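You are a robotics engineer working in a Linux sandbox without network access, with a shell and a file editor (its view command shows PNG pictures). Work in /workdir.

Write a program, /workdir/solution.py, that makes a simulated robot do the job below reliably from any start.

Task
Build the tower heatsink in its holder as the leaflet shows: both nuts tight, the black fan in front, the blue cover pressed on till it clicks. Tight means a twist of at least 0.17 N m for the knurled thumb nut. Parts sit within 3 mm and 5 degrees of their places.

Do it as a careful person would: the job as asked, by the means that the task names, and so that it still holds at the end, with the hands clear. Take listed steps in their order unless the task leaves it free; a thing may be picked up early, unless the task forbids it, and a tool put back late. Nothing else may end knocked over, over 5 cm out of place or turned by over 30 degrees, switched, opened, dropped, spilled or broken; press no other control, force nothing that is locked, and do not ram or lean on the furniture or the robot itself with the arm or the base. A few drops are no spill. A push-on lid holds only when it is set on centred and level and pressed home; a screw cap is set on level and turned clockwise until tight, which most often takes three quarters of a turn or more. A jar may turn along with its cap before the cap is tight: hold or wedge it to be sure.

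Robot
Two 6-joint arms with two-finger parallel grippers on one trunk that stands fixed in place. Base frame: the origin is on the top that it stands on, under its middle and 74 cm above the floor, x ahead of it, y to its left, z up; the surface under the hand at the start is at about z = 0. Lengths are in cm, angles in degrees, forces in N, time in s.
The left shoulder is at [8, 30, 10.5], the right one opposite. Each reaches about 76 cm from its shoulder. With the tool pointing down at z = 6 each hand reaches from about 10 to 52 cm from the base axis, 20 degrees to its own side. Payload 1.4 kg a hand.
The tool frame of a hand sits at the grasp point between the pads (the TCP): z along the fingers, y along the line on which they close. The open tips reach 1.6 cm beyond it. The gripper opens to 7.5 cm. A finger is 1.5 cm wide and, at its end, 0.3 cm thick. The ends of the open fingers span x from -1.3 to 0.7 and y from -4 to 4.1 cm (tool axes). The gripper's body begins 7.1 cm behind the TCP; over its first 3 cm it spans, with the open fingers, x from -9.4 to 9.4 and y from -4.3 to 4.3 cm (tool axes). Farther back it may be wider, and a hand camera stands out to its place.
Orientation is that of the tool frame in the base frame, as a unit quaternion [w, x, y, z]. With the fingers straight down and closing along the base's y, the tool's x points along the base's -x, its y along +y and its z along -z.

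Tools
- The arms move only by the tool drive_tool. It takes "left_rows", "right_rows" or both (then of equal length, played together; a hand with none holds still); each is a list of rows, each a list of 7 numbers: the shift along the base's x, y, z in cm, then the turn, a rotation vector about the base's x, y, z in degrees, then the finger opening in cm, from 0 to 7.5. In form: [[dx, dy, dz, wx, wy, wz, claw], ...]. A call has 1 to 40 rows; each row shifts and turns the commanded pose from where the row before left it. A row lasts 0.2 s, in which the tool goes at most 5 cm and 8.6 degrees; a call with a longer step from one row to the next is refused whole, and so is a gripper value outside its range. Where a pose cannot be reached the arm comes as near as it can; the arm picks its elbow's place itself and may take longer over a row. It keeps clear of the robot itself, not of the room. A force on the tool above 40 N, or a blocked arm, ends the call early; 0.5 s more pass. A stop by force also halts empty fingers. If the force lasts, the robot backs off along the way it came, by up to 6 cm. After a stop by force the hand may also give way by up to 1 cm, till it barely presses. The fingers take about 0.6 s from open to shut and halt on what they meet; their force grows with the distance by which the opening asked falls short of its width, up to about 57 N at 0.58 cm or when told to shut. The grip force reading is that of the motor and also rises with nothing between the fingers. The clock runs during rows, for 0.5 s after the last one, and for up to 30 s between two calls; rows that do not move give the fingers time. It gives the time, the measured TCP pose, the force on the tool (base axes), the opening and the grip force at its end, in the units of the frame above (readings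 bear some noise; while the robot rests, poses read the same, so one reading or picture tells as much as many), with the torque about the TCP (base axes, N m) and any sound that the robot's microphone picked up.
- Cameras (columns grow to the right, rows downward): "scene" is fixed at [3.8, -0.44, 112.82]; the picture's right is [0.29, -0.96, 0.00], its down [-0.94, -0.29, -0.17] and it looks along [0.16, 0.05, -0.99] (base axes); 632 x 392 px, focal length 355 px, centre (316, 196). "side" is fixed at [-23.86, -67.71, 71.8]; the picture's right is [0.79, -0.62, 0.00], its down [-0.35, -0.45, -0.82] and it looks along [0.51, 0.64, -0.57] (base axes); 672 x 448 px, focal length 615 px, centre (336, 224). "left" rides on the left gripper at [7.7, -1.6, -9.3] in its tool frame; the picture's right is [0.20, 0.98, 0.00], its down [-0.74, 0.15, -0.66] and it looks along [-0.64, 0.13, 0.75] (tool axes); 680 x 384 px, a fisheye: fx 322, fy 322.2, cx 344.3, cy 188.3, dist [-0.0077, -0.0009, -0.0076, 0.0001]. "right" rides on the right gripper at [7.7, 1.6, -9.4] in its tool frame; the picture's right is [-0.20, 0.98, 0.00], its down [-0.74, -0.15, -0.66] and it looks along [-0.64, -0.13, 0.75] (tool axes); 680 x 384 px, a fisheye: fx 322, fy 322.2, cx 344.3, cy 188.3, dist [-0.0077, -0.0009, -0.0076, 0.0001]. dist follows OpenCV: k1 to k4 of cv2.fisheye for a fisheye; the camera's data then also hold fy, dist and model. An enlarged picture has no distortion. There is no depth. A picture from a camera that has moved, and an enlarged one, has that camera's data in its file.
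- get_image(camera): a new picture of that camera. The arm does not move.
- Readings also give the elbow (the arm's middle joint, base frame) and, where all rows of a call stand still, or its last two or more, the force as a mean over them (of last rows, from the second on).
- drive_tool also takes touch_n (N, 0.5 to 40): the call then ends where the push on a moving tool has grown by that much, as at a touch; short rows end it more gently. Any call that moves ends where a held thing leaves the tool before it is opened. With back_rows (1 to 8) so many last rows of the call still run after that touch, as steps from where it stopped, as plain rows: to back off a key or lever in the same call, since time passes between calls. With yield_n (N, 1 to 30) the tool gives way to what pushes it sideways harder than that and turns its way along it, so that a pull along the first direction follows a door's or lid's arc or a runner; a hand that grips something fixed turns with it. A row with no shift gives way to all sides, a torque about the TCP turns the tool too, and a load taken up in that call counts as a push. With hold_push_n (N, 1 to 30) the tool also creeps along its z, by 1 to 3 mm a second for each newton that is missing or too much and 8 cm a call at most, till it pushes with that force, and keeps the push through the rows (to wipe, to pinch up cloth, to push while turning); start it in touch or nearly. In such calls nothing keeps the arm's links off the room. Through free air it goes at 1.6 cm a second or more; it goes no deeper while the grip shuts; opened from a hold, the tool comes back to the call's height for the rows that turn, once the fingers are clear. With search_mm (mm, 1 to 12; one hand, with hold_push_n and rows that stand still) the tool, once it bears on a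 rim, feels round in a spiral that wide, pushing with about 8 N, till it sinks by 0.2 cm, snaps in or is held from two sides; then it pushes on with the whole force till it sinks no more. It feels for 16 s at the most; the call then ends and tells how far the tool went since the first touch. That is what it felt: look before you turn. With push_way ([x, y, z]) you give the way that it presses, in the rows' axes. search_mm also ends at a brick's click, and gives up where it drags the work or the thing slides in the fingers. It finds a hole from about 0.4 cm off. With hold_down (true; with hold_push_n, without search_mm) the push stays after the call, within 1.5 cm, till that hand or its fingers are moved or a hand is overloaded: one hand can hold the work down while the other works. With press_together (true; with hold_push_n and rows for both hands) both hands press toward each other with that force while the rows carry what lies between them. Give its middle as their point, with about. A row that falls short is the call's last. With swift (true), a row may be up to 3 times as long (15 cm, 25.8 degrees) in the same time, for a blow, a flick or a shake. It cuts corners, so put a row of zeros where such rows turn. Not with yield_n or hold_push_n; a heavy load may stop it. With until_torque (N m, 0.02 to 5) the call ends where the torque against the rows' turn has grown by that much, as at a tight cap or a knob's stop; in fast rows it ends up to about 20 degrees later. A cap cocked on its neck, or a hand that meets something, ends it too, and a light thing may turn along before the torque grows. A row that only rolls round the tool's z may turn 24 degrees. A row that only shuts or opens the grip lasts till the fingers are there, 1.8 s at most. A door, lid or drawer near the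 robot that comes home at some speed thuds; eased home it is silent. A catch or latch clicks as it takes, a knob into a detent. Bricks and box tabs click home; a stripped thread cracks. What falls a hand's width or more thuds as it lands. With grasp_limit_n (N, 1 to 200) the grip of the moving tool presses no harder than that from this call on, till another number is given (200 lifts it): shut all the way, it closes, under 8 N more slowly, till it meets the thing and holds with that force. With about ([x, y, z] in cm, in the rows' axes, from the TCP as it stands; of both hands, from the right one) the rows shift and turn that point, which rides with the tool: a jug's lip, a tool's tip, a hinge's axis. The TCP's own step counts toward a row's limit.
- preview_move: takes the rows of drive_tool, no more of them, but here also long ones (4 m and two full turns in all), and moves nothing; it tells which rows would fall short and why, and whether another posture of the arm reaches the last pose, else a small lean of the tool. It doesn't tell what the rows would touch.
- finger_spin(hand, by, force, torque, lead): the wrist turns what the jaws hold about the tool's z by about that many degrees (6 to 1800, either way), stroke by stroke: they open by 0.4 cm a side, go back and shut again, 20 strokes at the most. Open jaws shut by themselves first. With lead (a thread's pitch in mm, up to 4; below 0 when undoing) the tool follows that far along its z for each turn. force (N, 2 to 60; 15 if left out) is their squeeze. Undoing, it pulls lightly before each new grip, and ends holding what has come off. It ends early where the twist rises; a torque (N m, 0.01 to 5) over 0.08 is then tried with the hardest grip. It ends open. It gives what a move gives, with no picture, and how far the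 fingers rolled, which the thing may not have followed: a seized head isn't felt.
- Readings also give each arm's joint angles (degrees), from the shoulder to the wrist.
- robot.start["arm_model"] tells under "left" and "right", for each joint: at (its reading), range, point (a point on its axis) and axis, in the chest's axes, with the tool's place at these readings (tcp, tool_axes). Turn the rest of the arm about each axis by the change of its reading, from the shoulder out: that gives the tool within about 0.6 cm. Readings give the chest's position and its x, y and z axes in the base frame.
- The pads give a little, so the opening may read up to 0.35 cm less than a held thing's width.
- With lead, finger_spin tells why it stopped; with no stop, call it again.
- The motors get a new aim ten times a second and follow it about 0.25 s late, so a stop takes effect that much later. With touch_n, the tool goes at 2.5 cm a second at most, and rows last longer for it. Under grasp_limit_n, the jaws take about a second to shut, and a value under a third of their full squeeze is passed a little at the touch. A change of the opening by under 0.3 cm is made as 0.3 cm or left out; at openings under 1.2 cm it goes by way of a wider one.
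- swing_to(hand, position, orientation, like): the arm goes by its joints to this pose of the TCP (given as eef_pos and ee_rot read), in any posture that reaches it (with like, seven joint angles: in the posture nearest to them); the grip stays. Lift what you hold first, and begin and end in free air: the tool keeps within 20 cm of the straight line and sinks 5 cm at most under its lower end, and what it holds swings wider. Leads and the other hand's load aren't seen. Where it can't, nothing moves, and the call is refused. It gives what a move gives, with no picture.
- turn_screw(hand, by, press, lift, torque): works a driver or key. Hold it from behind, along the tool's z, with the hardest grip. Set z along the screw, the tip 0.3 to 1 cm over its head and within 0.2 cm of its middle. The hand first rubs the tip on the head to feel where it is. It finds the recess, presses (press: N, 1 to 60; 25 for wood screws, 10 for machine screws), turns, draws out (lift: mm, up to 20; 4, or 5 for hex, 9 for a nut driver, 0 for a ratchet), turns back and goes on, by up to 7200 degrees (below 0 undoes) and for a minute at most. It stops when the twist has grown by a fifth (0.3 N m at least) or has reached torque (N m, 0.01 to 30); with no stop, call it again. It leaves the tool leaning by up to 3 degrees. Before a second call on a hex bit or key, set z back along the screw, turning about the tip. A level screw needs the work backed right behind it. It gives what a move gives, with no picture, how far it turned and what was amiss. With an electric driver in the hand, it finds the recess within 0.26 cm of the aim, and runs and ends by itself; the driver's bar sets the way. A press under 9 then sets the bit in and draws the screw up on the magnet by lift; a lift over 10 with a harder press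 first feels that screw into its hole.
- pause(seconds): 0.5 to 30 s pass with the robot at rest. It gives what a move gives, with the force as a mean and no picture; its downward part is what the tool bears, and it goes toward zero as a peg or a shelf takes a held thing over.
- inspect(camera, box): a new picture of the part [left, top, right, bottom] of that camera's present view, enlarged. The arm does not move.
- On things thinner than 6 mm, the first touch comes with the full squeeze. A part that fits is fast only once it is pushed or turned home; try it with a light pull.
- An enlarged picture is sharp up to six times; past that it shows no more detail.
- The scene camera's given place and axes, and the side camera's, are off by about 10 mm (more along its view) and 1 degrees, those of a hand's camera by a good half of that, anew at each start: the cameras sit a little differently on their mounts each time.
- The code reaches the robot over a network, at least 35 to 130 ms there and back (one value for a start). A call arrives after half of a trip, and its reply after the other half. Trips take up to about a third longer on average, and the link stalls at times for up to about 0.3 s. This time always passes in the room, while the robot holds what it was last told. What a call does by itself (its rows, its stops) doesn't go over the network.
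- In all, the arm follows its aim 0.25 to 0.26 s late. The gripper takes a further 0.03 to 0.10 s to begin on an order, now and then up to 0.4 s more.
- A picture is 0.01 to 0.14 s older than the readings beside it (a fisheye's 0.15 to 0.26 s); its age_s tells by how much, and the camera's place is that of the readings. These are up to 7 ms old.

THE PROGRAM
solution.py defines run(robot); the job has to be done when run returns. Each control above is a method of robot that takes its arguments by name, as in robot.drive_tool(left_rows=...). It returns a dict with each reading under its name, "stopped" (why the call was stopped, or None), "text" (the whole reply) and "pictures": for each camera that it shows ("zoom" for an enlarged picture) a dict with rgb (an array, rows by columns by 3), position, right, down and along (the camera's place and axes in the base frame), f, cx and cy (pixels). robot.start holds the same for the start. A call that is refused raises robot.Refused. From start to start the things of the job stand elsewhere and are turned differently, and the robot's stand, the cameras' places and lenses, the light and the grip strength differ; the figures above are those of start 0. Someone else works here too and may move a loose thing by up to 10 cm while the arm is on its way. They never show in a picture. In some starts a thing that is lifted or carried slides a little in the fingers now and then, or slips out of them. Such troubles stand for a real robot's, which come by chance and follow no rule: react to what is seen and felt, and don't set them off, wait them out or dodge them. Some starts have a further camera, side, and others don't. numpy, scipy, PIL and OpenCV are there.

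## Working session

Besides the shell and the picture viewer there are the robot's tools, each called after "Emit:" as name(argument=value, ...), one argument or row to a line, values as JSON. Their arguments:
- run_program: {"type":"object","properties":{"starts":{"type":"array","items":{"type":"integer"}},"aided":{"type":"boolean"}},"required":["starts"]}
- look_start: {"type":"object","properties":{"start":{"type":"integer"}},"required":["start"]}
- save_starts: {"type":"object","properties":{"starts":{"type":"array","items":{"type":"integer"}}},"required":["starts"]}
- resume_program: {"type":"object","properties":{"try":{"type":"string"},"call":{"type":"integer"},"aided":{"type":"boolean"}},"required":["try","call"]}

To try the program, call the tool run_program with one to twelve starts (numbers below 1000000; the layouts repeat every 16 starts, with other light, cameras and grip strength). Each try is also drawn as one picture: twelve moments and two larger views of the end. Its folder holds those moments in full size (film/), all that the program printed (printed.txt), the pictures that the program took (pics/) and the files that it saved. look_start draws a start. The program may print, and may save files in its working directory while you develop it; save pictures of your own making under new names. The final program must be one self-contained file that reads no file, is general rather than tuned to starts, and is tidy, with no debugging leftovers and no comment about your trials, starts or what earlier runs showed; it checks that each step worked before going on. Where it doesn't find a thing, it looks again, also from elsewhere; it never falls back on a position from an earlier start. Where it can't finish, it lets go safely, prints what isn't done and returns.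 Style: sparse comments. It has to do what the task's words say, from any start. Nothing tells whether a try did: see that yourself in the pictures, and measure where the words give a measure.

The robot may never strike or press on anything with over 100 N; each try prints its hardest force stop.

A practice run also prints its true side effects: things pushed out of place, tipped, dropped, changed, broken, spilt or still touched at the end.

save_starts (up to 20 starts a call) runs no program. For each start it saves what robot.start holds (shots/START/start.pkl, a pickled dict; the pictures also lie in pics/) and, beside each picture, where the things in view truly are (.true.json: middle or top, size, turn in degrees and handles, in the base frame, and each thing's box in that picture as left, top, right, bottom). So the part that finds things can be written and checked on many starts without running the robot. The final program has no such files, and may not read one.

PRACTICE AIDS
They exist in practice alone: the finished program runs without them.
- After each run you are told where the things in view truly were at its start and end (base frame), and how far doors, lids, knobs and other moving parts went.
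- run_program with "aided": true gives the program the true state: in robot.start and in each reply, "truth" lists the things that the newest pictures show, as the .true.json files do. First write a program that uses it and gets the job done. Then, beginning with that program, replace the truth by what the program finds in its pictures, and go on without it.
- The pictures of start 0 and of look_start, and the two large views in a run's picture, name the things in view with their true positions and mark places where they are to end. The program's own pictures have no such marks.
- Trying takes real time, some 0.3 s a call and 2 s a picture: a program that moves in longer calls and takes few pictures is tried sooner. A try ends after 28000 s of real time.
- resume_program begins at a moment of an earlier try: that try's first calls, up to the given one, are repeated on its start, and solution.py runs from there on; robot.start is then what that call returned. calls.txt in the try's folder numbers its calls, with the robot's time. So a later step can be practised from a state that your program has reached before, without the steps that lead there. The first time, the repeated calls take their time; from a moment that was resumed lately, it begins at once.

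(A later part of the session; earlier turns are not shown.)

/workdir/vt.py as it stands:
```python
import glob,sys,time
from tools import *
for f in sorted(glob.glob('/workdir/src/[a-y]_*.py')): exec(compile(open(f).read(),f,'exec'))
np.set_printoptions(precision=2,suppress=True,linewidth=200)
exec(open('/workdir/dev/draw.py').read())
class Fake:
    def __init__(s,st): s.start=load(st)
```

```bash
cd /workdir; cat src/j_steps.py; cat dev/t.py dev/base.py; cat lg.sh last.sh
```

```text
# ---------------------------------------------------------------- the steps of the leaflet

BAR_Z, NUT_Z, THREAD_START, STUD_TOP, PIPE_TOP, LEAD = 2.2, 3.0, 3.45, PLATE + STUD_H, PLATE + 0.5 + PIPE_H, 0.08
PACKS_TOP, TIGHT = COMB_TOP + 4 * PACK_H, 0.3
BUILDING = {
    "base": leaning((0, 0, 0.5), 90, (20, 25), 5.2, 5.9, 3.4 * Z),
    "pipe": leaning((0.6, 0, 5), 0, (45, 40, 50), 2 * (LEG_Y + PIPE_R), OPEN, -3 * X),
    "bar": leaning((3.9, 0, 0.2), 0, (0, -3), 2.8, 4.6, 2.6 * Z),
    "pack": leaning((0, -0.8, 0.9), 90, (25, 30, 20), 5.2, 7, 2.2 * Z),
    "black fan": leaning((-0.6, 0.7, 5.6), 90, (45, 50, 40), 2.51, 4.4, 3.5 * Z),
    "white fan": leaning((-0.6, -0.7, 5.6), -90, (50, 45, 55), 2.51, 4.4, 3.5 * Z),
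    "cover": leaning((0, 0.4, 0.35), 90, (30, 35, 25), 4.8, 6.6, 2.2 * Z),
}


class Job(Hands):
    def place(self, x, z, yaw=0.0):
        return self.holder.T @ flat(x, 0, z, yaw)

    def next_one(self, name):
        return min(self.named(name), key=lambda b: b.T[0, 3] if name == "pipe" else norm(b.T[:2, 3] - self.holder.T[:2, 3]))

    def region(self, x, y, z):
        return carry(self.holder.T, lattice(x, y, z, 2))

    def put(self, arm, goal, mouth, focus, hover=1.0):
        arm.go(raised(goal(), mouth + hover) @ inv(arm.grip), 0.3)
        self.feed(arm, goal, mouth, focus)

    def last(self, name):
        return [b for b in self.built[1:] if b.name == name][-1]

    def set_base(self):
        arm, T = self.right, self.place(0, PLATE)
        self.fetch(self.next_one("base"), arm, BUILDING["base"])
        focus = self.region((-6, 6), (-3, 3), (1, 4))
        arm.go(raised(T, 5.2) @ inv(arm.grip), 0.3)
        self.align(arm, lambda: T, 5.2, focus, 0.2)
        self.feed(arm, lambda: T, 0.57, focus)
        self.lower(arm, T)
        self.seated(arm, self.let_go(arm), T)

    def set_pipe(self, x):
        arm, T = self.left, self.place(x, PLATE + 0.5)
        self.fetch(self.next_one("pipe"), arm, BUILDING["pipe"])
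        self.put(arm, lambda: T, COMB_TOP - PLATE - 0.8, self.region((-2, 2), (-4, 4), (2, 9)), 1.2)
        self.lower(arm, T)
        self.seated(arm, self.let_go(arm), T)

    def set_bar(self):
        arm, T = self.right, self.place(0, BAR_Z)
        self.fetch(self.next_one("bar"), arm, BUILDING["bar"])
        leaning_in = T @ pose((3.9, 0, 0), (0, -17, 0)) @ pose((-3.9, 0, 0))
        arm.go(raised(leaning_in, 15.3) @ inv(arm.grip), 0.3)
        self.align(arm, lambda: leaning_in, 15.3, self.region((-5.5, 5.5), (-3, 3), (12, 15)), 0.2)
        arm.line(raised(T, 4) @ inv(arm.grip), touch_n=12)
        self.feed(arm, lambda: self.over("base", 0, BAR_Z), STUD_TOP - BAR_Z, self.region((-5.5, 5.5), (-2, 2), (2, 5)))
        self.lower(arm, T)
        self.seated(arm, self.let_go(arm), T)

    def over(self, name, x, z, yaw=0.0):
        """A place that is reckoned from where a built part was last seen."""
        T = self.last(name).T
        return flat(*T[:2, 3], 0, yaw_of(T)) @ flat(x, 0, z, yaw)

    def stroke_span(self, arm, stud, grasp):
        """The longest span of yaws through which the hand can turn a nut on a stud."""
        yaws, free = np.arange(-60, 190, 2.0), True
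        for z in (0, 1.2):
            q, room = arm.solve([stud @ flat(0, 0, z, yaw) @ grasp.T for yaw in yaws])
            spare = [b for b in self.built[1:] if b.name in ("base", "bar")]
            free &= (room > 2) & (arm.clearance(q, 3.0, spare, other=False) > 0.25)
        runs = np.flatnonzero(np.diff(np.r_[0, free, 0])).reshape(-1, 2) - [0, 1]
        return max(yaws[runs], key=np.ptp, default=np.zeros(2))

    def set_nut(self, x, pitches):
        arm, stud = self.right, self.place(x, NUT_Z)
        grasps = leaning((0, 0, 0.3), 0, pitches, 2 * NUT_R, 3.8, 2.2 * Z)
        spans = {g: self.stroke_span(arm, stud, g) for g in grasps}
        note('spans', *spans.values())
        widest = max(np.ptp(span) for span in spans.values())
        self.fetch(self.next_one("nut"), arm, [g for g in grasps if np.ptp(spans[g]) > 0.8 * widest])
        low, high = spans[arm.grasp]
        focus = self.region((x - 1.5, x + 1.5), (-1.5, 1.5), (3, 5.5))
        self.put(arm, lambda: self.over("bar", x, THREAD_START, high - 4), STUD_TOP - THREAD_START, focus)
        arm.line(self.over("bar", x, THREAD_START - 0.1, high - 4) @ inv(arm.grip), 0.15)
        keep(self, 'nut%+d' % x)
        self.screw(arm, x, low, high)
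        self.seated(arm, self.let_go(arm), stud)

    def screw(self, arm, x, low, high):
        def postures(yaws):
            z = max(THREAD_START - LEAD * turned / 360, NUT_Z)
            return arm.solve([self.over("bar", x, z, yaw) @ inv(arm.grip) for yaw in yaws], arm.q)[0]

        def yaw_now():
            return wrap(yaw_of(inv(self.last("bar").T) @ arm.load) - high) + high

        def regrip():
            back = postures(np.linspace(yaw_now(), high, rows + 1)[1:])
            return np.vstack([arm.aim, back, back[-1], back[-1]]), [3.0] * (rows + 2) + [0.0]

        turned, rows = 0, int((high - low) / 7.5) + 1
        stopped = arm.follow(postures(np.linspace(yaw_now(), low, 2 * rows + 1)[1:]), until_torque=TIGHT)
        while not stopped and turned < 3000:
            q, claws = regrip()
            q = np.vstack([q, postures(np.linspace(high, low, rows + 1)[1:])])
            stopped = arm.follow(q, claws + [0.0] * rows, until_torque=TIGHT)
            turned += high - low
            note('stroke', turned, yaw_now(), arm.torque, arm.force, arm.opening, truly(self, arm.held)[:40])
        keep(self, 'snug%+d' % x)
        for _ in range(3):
            arm.follow(*regrip())
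            for yaw in np.arange(high - 3, low - 1, -3):
                arm.follow(postures([yaw]))
                note('tighten', yaw, yaw_now(), arm.torque, arm.opening, truly(self, arm.held)[:40])
                if arm.torque[2] > TIGHT:
                    return

    def on_pipes(self, z):
        """The middle of the pipes' tips, at a height."""
        tips = np.array([carry(b.T, (0, 0, PIPE_H)) - x * self.holder.T[:3, 0]
                         for b, x in zip([b for b in self.built[1:] if b.name == "pipe"], (PITCH, 0, -PITCH))])
        return flat(*(tips.min(0) + tips.max(0))[:2] / 2, z, yaw_of(self.holder.T))

    def set_pack(self, level):
        arm, z = self.right, COMB_TOP + level * PACK_H
        self.fetch(self.next_one("pack"), arm, BUILDING["pack"])
        keep(self, 'held_pack%d' % level)
        self.put(arm, lambda: self.on_pipes(z), PIPE_TOP - z, self.region((-3, 3), (-4.2, 4.2), (11, 16.5)))
        self.lower(arm, self.place(0, z))
        self.seated(arm, self.let_go(arm), self.place(0, z))

    def set_fan(self, name, side):
        arm, yaw = self.right, 90 + 90 * side
        self.fetch(self.next_one(name), arm, BUILDING[name])
        focus = self.region((side * 1, side * 5.2), (-4.5, 4.5), (11, 21))

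        def at(out, y, z, tilt=0.0):
            return self.over("pack", 0, PACKS_TOP) @ pose((side * (FAN_X + out), y, z), (-tilt, 0, 0)) @ flat(0, 0, 0, yaw)

        arm.go(at(0, 0, 1.5) @ inv(arm.grip), 0.3)
        self.bring_watcher(arm, self.place(side * 2, 15)[:3, 3])
        # One rail dips beside the packs and is drawn against them, so that the other one clears them.
        for out in (0.12, 0.18, 0.06, 0.12, 0.25, 0.0):
            arm.line(at(out, 0.2, 1.1, 4) @ inv(arm.grip), 0.4)
            self.watch(arm, focus)
            arm.alight(at(out, 0.2, 0.6, 4))
            for way in ((out, 0.2, -0.08, 4), (out - 0.05, -0.33, -0.15, 4), (out - 0.05, -0.33, -0.75, 3)):
                arm.line(at(*way) @ inv(arm.grip), 0.15)
                note('hook', gap(arm.load, at(0, 0, 0)), arm.force, arm.torque)
            if arm.load[2, 3] < PACKS_TOP - 0.45:
                break
        else:
            raise Trouble(f"the {name} doesn't go into its grooves")
        arm.line(at(0, -0.05, -1.5) @ inv(arm.grip), 0.2)
        self.lower(arm, at(0, -0.05, -5.3), beyond=0)
        self.watch(arm, self.region((side * 1, side * 5.2), (-4.5, 4.5), (7, 16)))
        note(truly(self, arm.held))
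        self.seated(arm.other, self.let_go(arm), self.place(side * FAN_X, COMB_TOP, yaw))
        keep(self, 'done_' + name[:5])

    def set_cover(self):
        arm = self.right
        self.fetch(self.next_one("cover"), arm, BUILDING["cover"])
        self.bring_watcher(arm, self.place(0, 14)[:3, 3]) if 0 else None
        self.put(arm, lambda: self.on_pipes(PACKS_TOP), PIPE_TOP - PACKS_TOP, self.region((-3, 3), (-4.2, 4.2), (11, 16)))
        T = self.on_pipes(PACKS_TOP)
        keep(self, 'on_cover')
        for depth in np.arange(-0.2, 3, 0.3):
            arm.line(raised(T, -depth) @ inv(arm.grip), 0.15)
            note('press', depth, gap(arm.load, T), arm.force, arm.torque, [l for l in arm.reply['text'].split('\n') if 'click' in l])
            if 'click' in arm.reply['text']:
                note(arm.reply['text'], list(arm.reply))
                break
        arm.line(T @ inv(arm.grip), 0.3)
        self.seated(arm, self.let_go(arm), T)

    def retry(self, step, *args):
        for _ in range(4):
            try:
                return step(*args)
            except Dropped as trouble:
                note(trouble)
                (arm,) = [a for a in self.arms if a.held]
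                body, T, arm.held = arm.held, arm.load, None
                arm.jaws(OPEN)
                self.add(body.name, body).expect(flat(*T[:2, 3], 0, yaw_of(T)), ON_TABLE)
                self.study(arm, body)
def run(robot):
    SPY[0]=robot=Spy(robot); j=Job(robot); j.survey()
    note([(b.name,b.T[:2,3],round(yaw_of(b.T))) for b in j.things+j.built])
    for a in j.arms:
        j.calibrate(a); note(a.errors[:15])
        if a is j.left: j.park(a)
    keep(j,'cal')
    j.retry(j.set_base); keep(j,'base')
    for x in (PITCH,0,-PITCH): j.retry(j.set_pipe,x)
    keep(j,'pipes')
    j.retry(j.set_bar); keep(j,'bar')
    j.retry(j.set_nut,-STUD_X,(-30,-25,-20)); keep(j,'nut1')
    j.retry(j.set_nut,STUD_X,(0,-3,-6)); keep(j,'nut2')
    for k in range(4): j.retry(j.set_pack,k); keep(j,'pack%d'%k)

import pickle, os, time
np.set_printoptions(precision=2,suppress=True,linewidth=200)
class Spy:
    def __init__(s,r,n=0): s.r=r; s.n=n; s.start=r.start; s.Refused=r.Refused; s.truth={}; s.t=0
    def __getattr__(s,k):
        f=getattr(s.r,k)
        def g(**kw):
            s.n+=1; out=f(**kw); s.t=out.get('t',s.t)
            if out.get('truth'): s.truth=out['truth']
            if k not in('get_image','inspect'):
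                h='left' if 'left_rows' in kw or kw.get('hand')=='left' else 'right'; rows=np.array(kw.get(h+'_rows',[[0]*7]))
                extra=[l for l in out['text'].split('\n') if any(w in l.lower() for w in('heard','short','search','slid'))]
                CALLS.write('%d %s t%.0f %s n%d d%s c%.2f %s -> p%s F%s M%s o%.2f g%.0f %s %s\n'%(s.n,k[:5],s.t,h[0],len(rows),rows[:,:6].sum(0),rows[-1,6],{a:b for a,b in kw.items() if 'rows' not in a} or '',np.array(out[h+'_eef_pos']),np.array(out.get(h+'_mean force',out[h+'_wrist_force'])),np.array(out[h+'_ft_torque']),out[h+'_opening'],out[h+'_finger_force'],out['stopped'] or '',extra or '')); CALLS.flush()
            return out
        return g
CALLS=open('moves.txt','w'); LOG=open('log.txt','w'); SPY=[None]; T0=time.time()
def note(*a):
    line=' '.join('%.2f'%x if isinstance(x,(float,np.floating)) else str(x) for x in a)
    LOG.write('%d %s\n'%(SPY[0].n,line)); LOG.flush(); CALLS.write('# '+line+'\n')
def snap(label,views,bodies,others=()):
    os.makedirs('dbg',exist_ok=True)
    if DUMP: pickle.dump(dict(views=[(dict(v.picture,rgb=cv2.imencode('.jpg',v.rgb,[1,96,cv2.IMWRITE_JPEG_SAMPLING_FACTOR,cv2.IMWRITE_JPEG_SAMPLING_FACTOR_444])[1]),[(nm(s),T) for s,T in v.screens]) for v in views],cam=views[0].camera.T,prior=views[0].camera.prior,doubt=views[0].camera.doubt,bodies=[(nm(b.shape),b.T) for b in bodies],others=[(nm(b.shape),b.T) for b in others],truth=SPY[0].truth),open('dbg/%04d_%s.pkl'%(SPY[0].n,label),'wb'))
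    ims=[overlay(v,bodies,1,others) for v in views]; h=max(i.shape[0] for i in ims)
    cv2.imwrite('dbg/%04d_%s.jpg'%(SPY[0].n,label),np.hstack([np.pad(i,((0,h-i.shape[0]),(0,0),(0,0))) for i in ims])[...,::-1])
class P(pickle.Pickler):
    def persistent_id(s,o):
        if isinstance(o,Spy): return 'robot'
        for k,v in SHAPES.items():
            if o is v: return k
    def reducer_override(s,o):
        if isinstance(o,type) and o.__name__ in globals() and globals()[o.__name__] is o and o.__module__==P.__module__: return (eval,('__import__("builtins").G["%s"]'%o.__name__,))
        return NotImplemented
class U(pickle.Unpickler):
    def persistent_load(s,k): return SPY[0] if k=='robot' else SHAPES[k]
import builtins; builtins.G=globals()
def keep(job,label):
    P(open('ck_%s.pkl'%label,'wb')).dump((SPY[0].n,job.robot.start,job)); note('CHECKPOINT',label,'t=%.0f real=%.0f'%(SPY[0].t,time.time()-T0))
def restore(robot,path):
    SPY[0]=Spy(robot); n,start,job=U(open(path,'rb')).load(); SPY[0].n=n; SPY[0].start=start; return job
TRUE={'base':'copper base','pipe':'heat pipe','bar':'clamp bar','nut':'thumb nut','pack':'fin pack','cover':'top cover','black fan':'fan','white fan':'fan'}
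def truly(job,body):
    """true centre/yaw/tilt of the nearest such thing, and my estimate, both from the holder"""
    tr=SPY[0].truth
    if not tr or body is None: return ''
    if isinstance(tr,dict): tr=tr.get('things',tr)
    h=job.holder.T; H=np.array([32,-5.5,0] if h[0,3]<34.7 else [37,-10.5,0])
    T=next((a.T@a.grip for a in job.arms if a.held is body),body.T); T=inv(h)@T
    c=carry(T,(body.shape.low+body.shape.high)/2)
    ts=[t for t in tr if TRUE[body.name] in t['name']]
    if not ts: return 'unseen'
    t=min(ts,key=lambda t:norm(t['centre']-H-c))
    return 'TRUE %s yaw %s tilt %s | mine %s %.1f %.1f'%(t['centre']-H,t['yaw'],t['tilt'],c,wrap(yaw_of(T)-90,180),tilt_of(T))
DUMP=True
def nm(s): return next((k for k,v in SHAPES.items() if v is s),None) or round(2*(s.lines[:,1].max()-FINGER[-1,4]),1)
#!/bin/sh
# lg.sh PATTERN [N] [RUN]
cd /workdir; R=$(ls -d runs/${3:-}* | tail -1); grep -E "^[0-9]+ +($1)" $R/log.txt | tail -${2:-60} | sed 's/  */ /g; s/\[ /[/g; s/ \]/]/g; s/\b0\./\./g' | cut -c1-${W:-150}
#!/bin/sh
cd /workdir; R=$(ls -d runs/* | tail -1); echo $R
if [ "$1" = m ]; then cut -c1-200 $R/moves.txt | tail -${2:-60}; else cut -c1-260 $R/log.txt | tail -${2:-60}; fi
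ls $R/dbg 2>/dev/null | grep jpg | tail -${3:-12} | tr '\n' ' '
```

```bash
cd /workdir; cat off.py dev/draw.py; ls runs | tail -15; ls shots | head -30
```

```text
exec(open("/workdir/vt.py").read())
import os
os.makedirs('/tmp/off',exist_ok=True); _d=os.getcwd(); os.chdir('/tmp/off'); exec(open('/workdir/dev/base.py').read()); os.chdir(_d)
class FR:
    start=None; Refused=Exception
def note(*a): print(*['%.2f'%x if isinstance(x,(float,np.floating)) else x for x in a])
G=builtins.G; G['note']=note
def ck(run,label):
    import glob
    return restore(FR(),glob.glob('/workdir/runs/%03d_*/ck_%s.pkl'%(run,label))[0])
def why(a,q,opening=None):
    P,r=a.balls(np.atleast_2d(q),opening); out=[]
    for b in a.obstacles():
        d=b.shape.distance(carry(inv(b.T),P[0]),r+3)-r
        if d.min()<3: out.append((getattr(b,'name','wall'),round(d.min(),2),int(d.argmin())-len(r),P[0][d.argmin()],r[d.argmin()]))
    return out
def shp(n): return SHAPES[n] if isinstance(n,str) else make_fingers(n)
def dump(path):
    d=pickle.load(open(path,'rb')); cam=Body(None,d['cam'],spread((.5,.5,.5,2,2,2))); vs=[]
    for p,sc in d['views']:
        v=View(dict(p,rgb=cv2.imdecode(p['rgb'],1)),cam); v.screens=[(shp(n),T) for n,T in sc]; vs.append(v)
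    def B(n,T): b=Body(shp(n),T); b.name=n; return b
    d['views']=vs; d['bodies']=[B(*x) for x in d['bodies']]; d['others']=[B(*x) for x in d['others']]; return d
def pfit(make,p,free,cases,reach=(6,4,3,2.5,2.5),sig=.3):
    """cases: (views, body, others, mover); make(p)->Shape"""
    p=dict(p); p0=dict(p)
    for r in reach:
        S=make(p); D={k:make({**p,k:p[k]+.004}) for k in free}
        H=np.eye(len(free))/sig**2; g=np.array([(p0[k]-p[k])/sig**2 for k in free]); sc=[]
        for views,body,others,mover in cases:
            body.shape=S; fit(views,[body],r*.02,others); sc.append(agreement(views,body,others))
            Js=[];ws=[];ms=[]
            for v in views:
                t=Trace(v,body,others)
                if len(t.P)<8: continue
                t.search(r); m,w=t.match(r*.5); sl=t.slopes(); eye=carry(inv(body.T),v.camera.T[:3,3]); cols=[]
                for k in free:
                    P=D[k].edges(eye)[0]
                    if len(P)!=len(S.edges(eye)[0]): print('count',k); cols.append(0*m); continue
                    d=(P[t.index]-t.P)/.004; d[norm(d)>5]=0; cols.append((sl*(d@body.T[:3,:3].T)).sum(1))
                Js.append(np.c_[np.array(cols).T,sl,np.radians(np.cross(t.world-body.T[:3,3],sl))]); ws.append(w*t.weight/r**2); ms.append(m)
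            if not Js: continue
            J,w,m=np.vstack(Js),np.concatenate(ws),np.concatenate(ms); A=(J.T*w)@J; b=J.T@(w*m); n=len(free)
            K=A[:n,n:]@np.linalg.inv(A[n:,n:]+np.linalg.inv(spread((.5,.5,.5,2,2,2)))); H+=A[:n,:n]-K@A[n:,:n]; g+=b[:n]-K@b[n:]
        for k,s in zip(free,np.linalg.solve(H,g)): p[k]+=float(s)
    print('agree',np.round(sc,2)); print({k:'%.3f+-%.3f'%(p[k],s) for k,s in zip(free,np.sqrt(np.diag(np.linalg.inv(H))))}); return p
def overlay(view,bodies,s=1,others=(),crop=None):
    o=cv2.resize(view.rgb,None,fx=s,fy=s,interpolation=cv2.INTER_CUBIC) if s!=1 else view.rgb.copy()
    U=[]
    for b in bodies:
        t=Trace(view,b,[*bodies,*others])
        if len(t.P)<2: continue
        t.search(3); m,w=t.match(1.5); U.append(t.u)
        for u,k in zip(t.u,w):
            cv2.circle(o,tuple(((u*s-.5)*16).astype(int).tolist()),12,(255,0,255) if k>.3 else (255,255,0) if k>.1 else (0,0,255),-1,cv2.LINE_AA,4)
    if crop and U:
        u=U[-1]*s; lo=np.maximum(u.min(0)-crop,0).astype(int); hi=(u.max(0)+crop).astype(int); o=o[lo[1]:hi[1],lo[0]:hi[0]]
    return o
def fitsize(o,n):
    k=n/max(o.shape[:2]); return cv2.resize(o,None,fx=k,fy=k,interpolation=cv2.INTER_AREA if k<1 else cv2.INTER_CUBIC)
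025_start3
026_start3
027_start3
028_start3
029_start3
030_start3
031_start3
032_start3
033_start3
034_start3
035_start3
036_start10
036_start14
036_start8
036_start9
0
1
10
11
12
13
14
15
2
3
4
5
6
7
8
9
```

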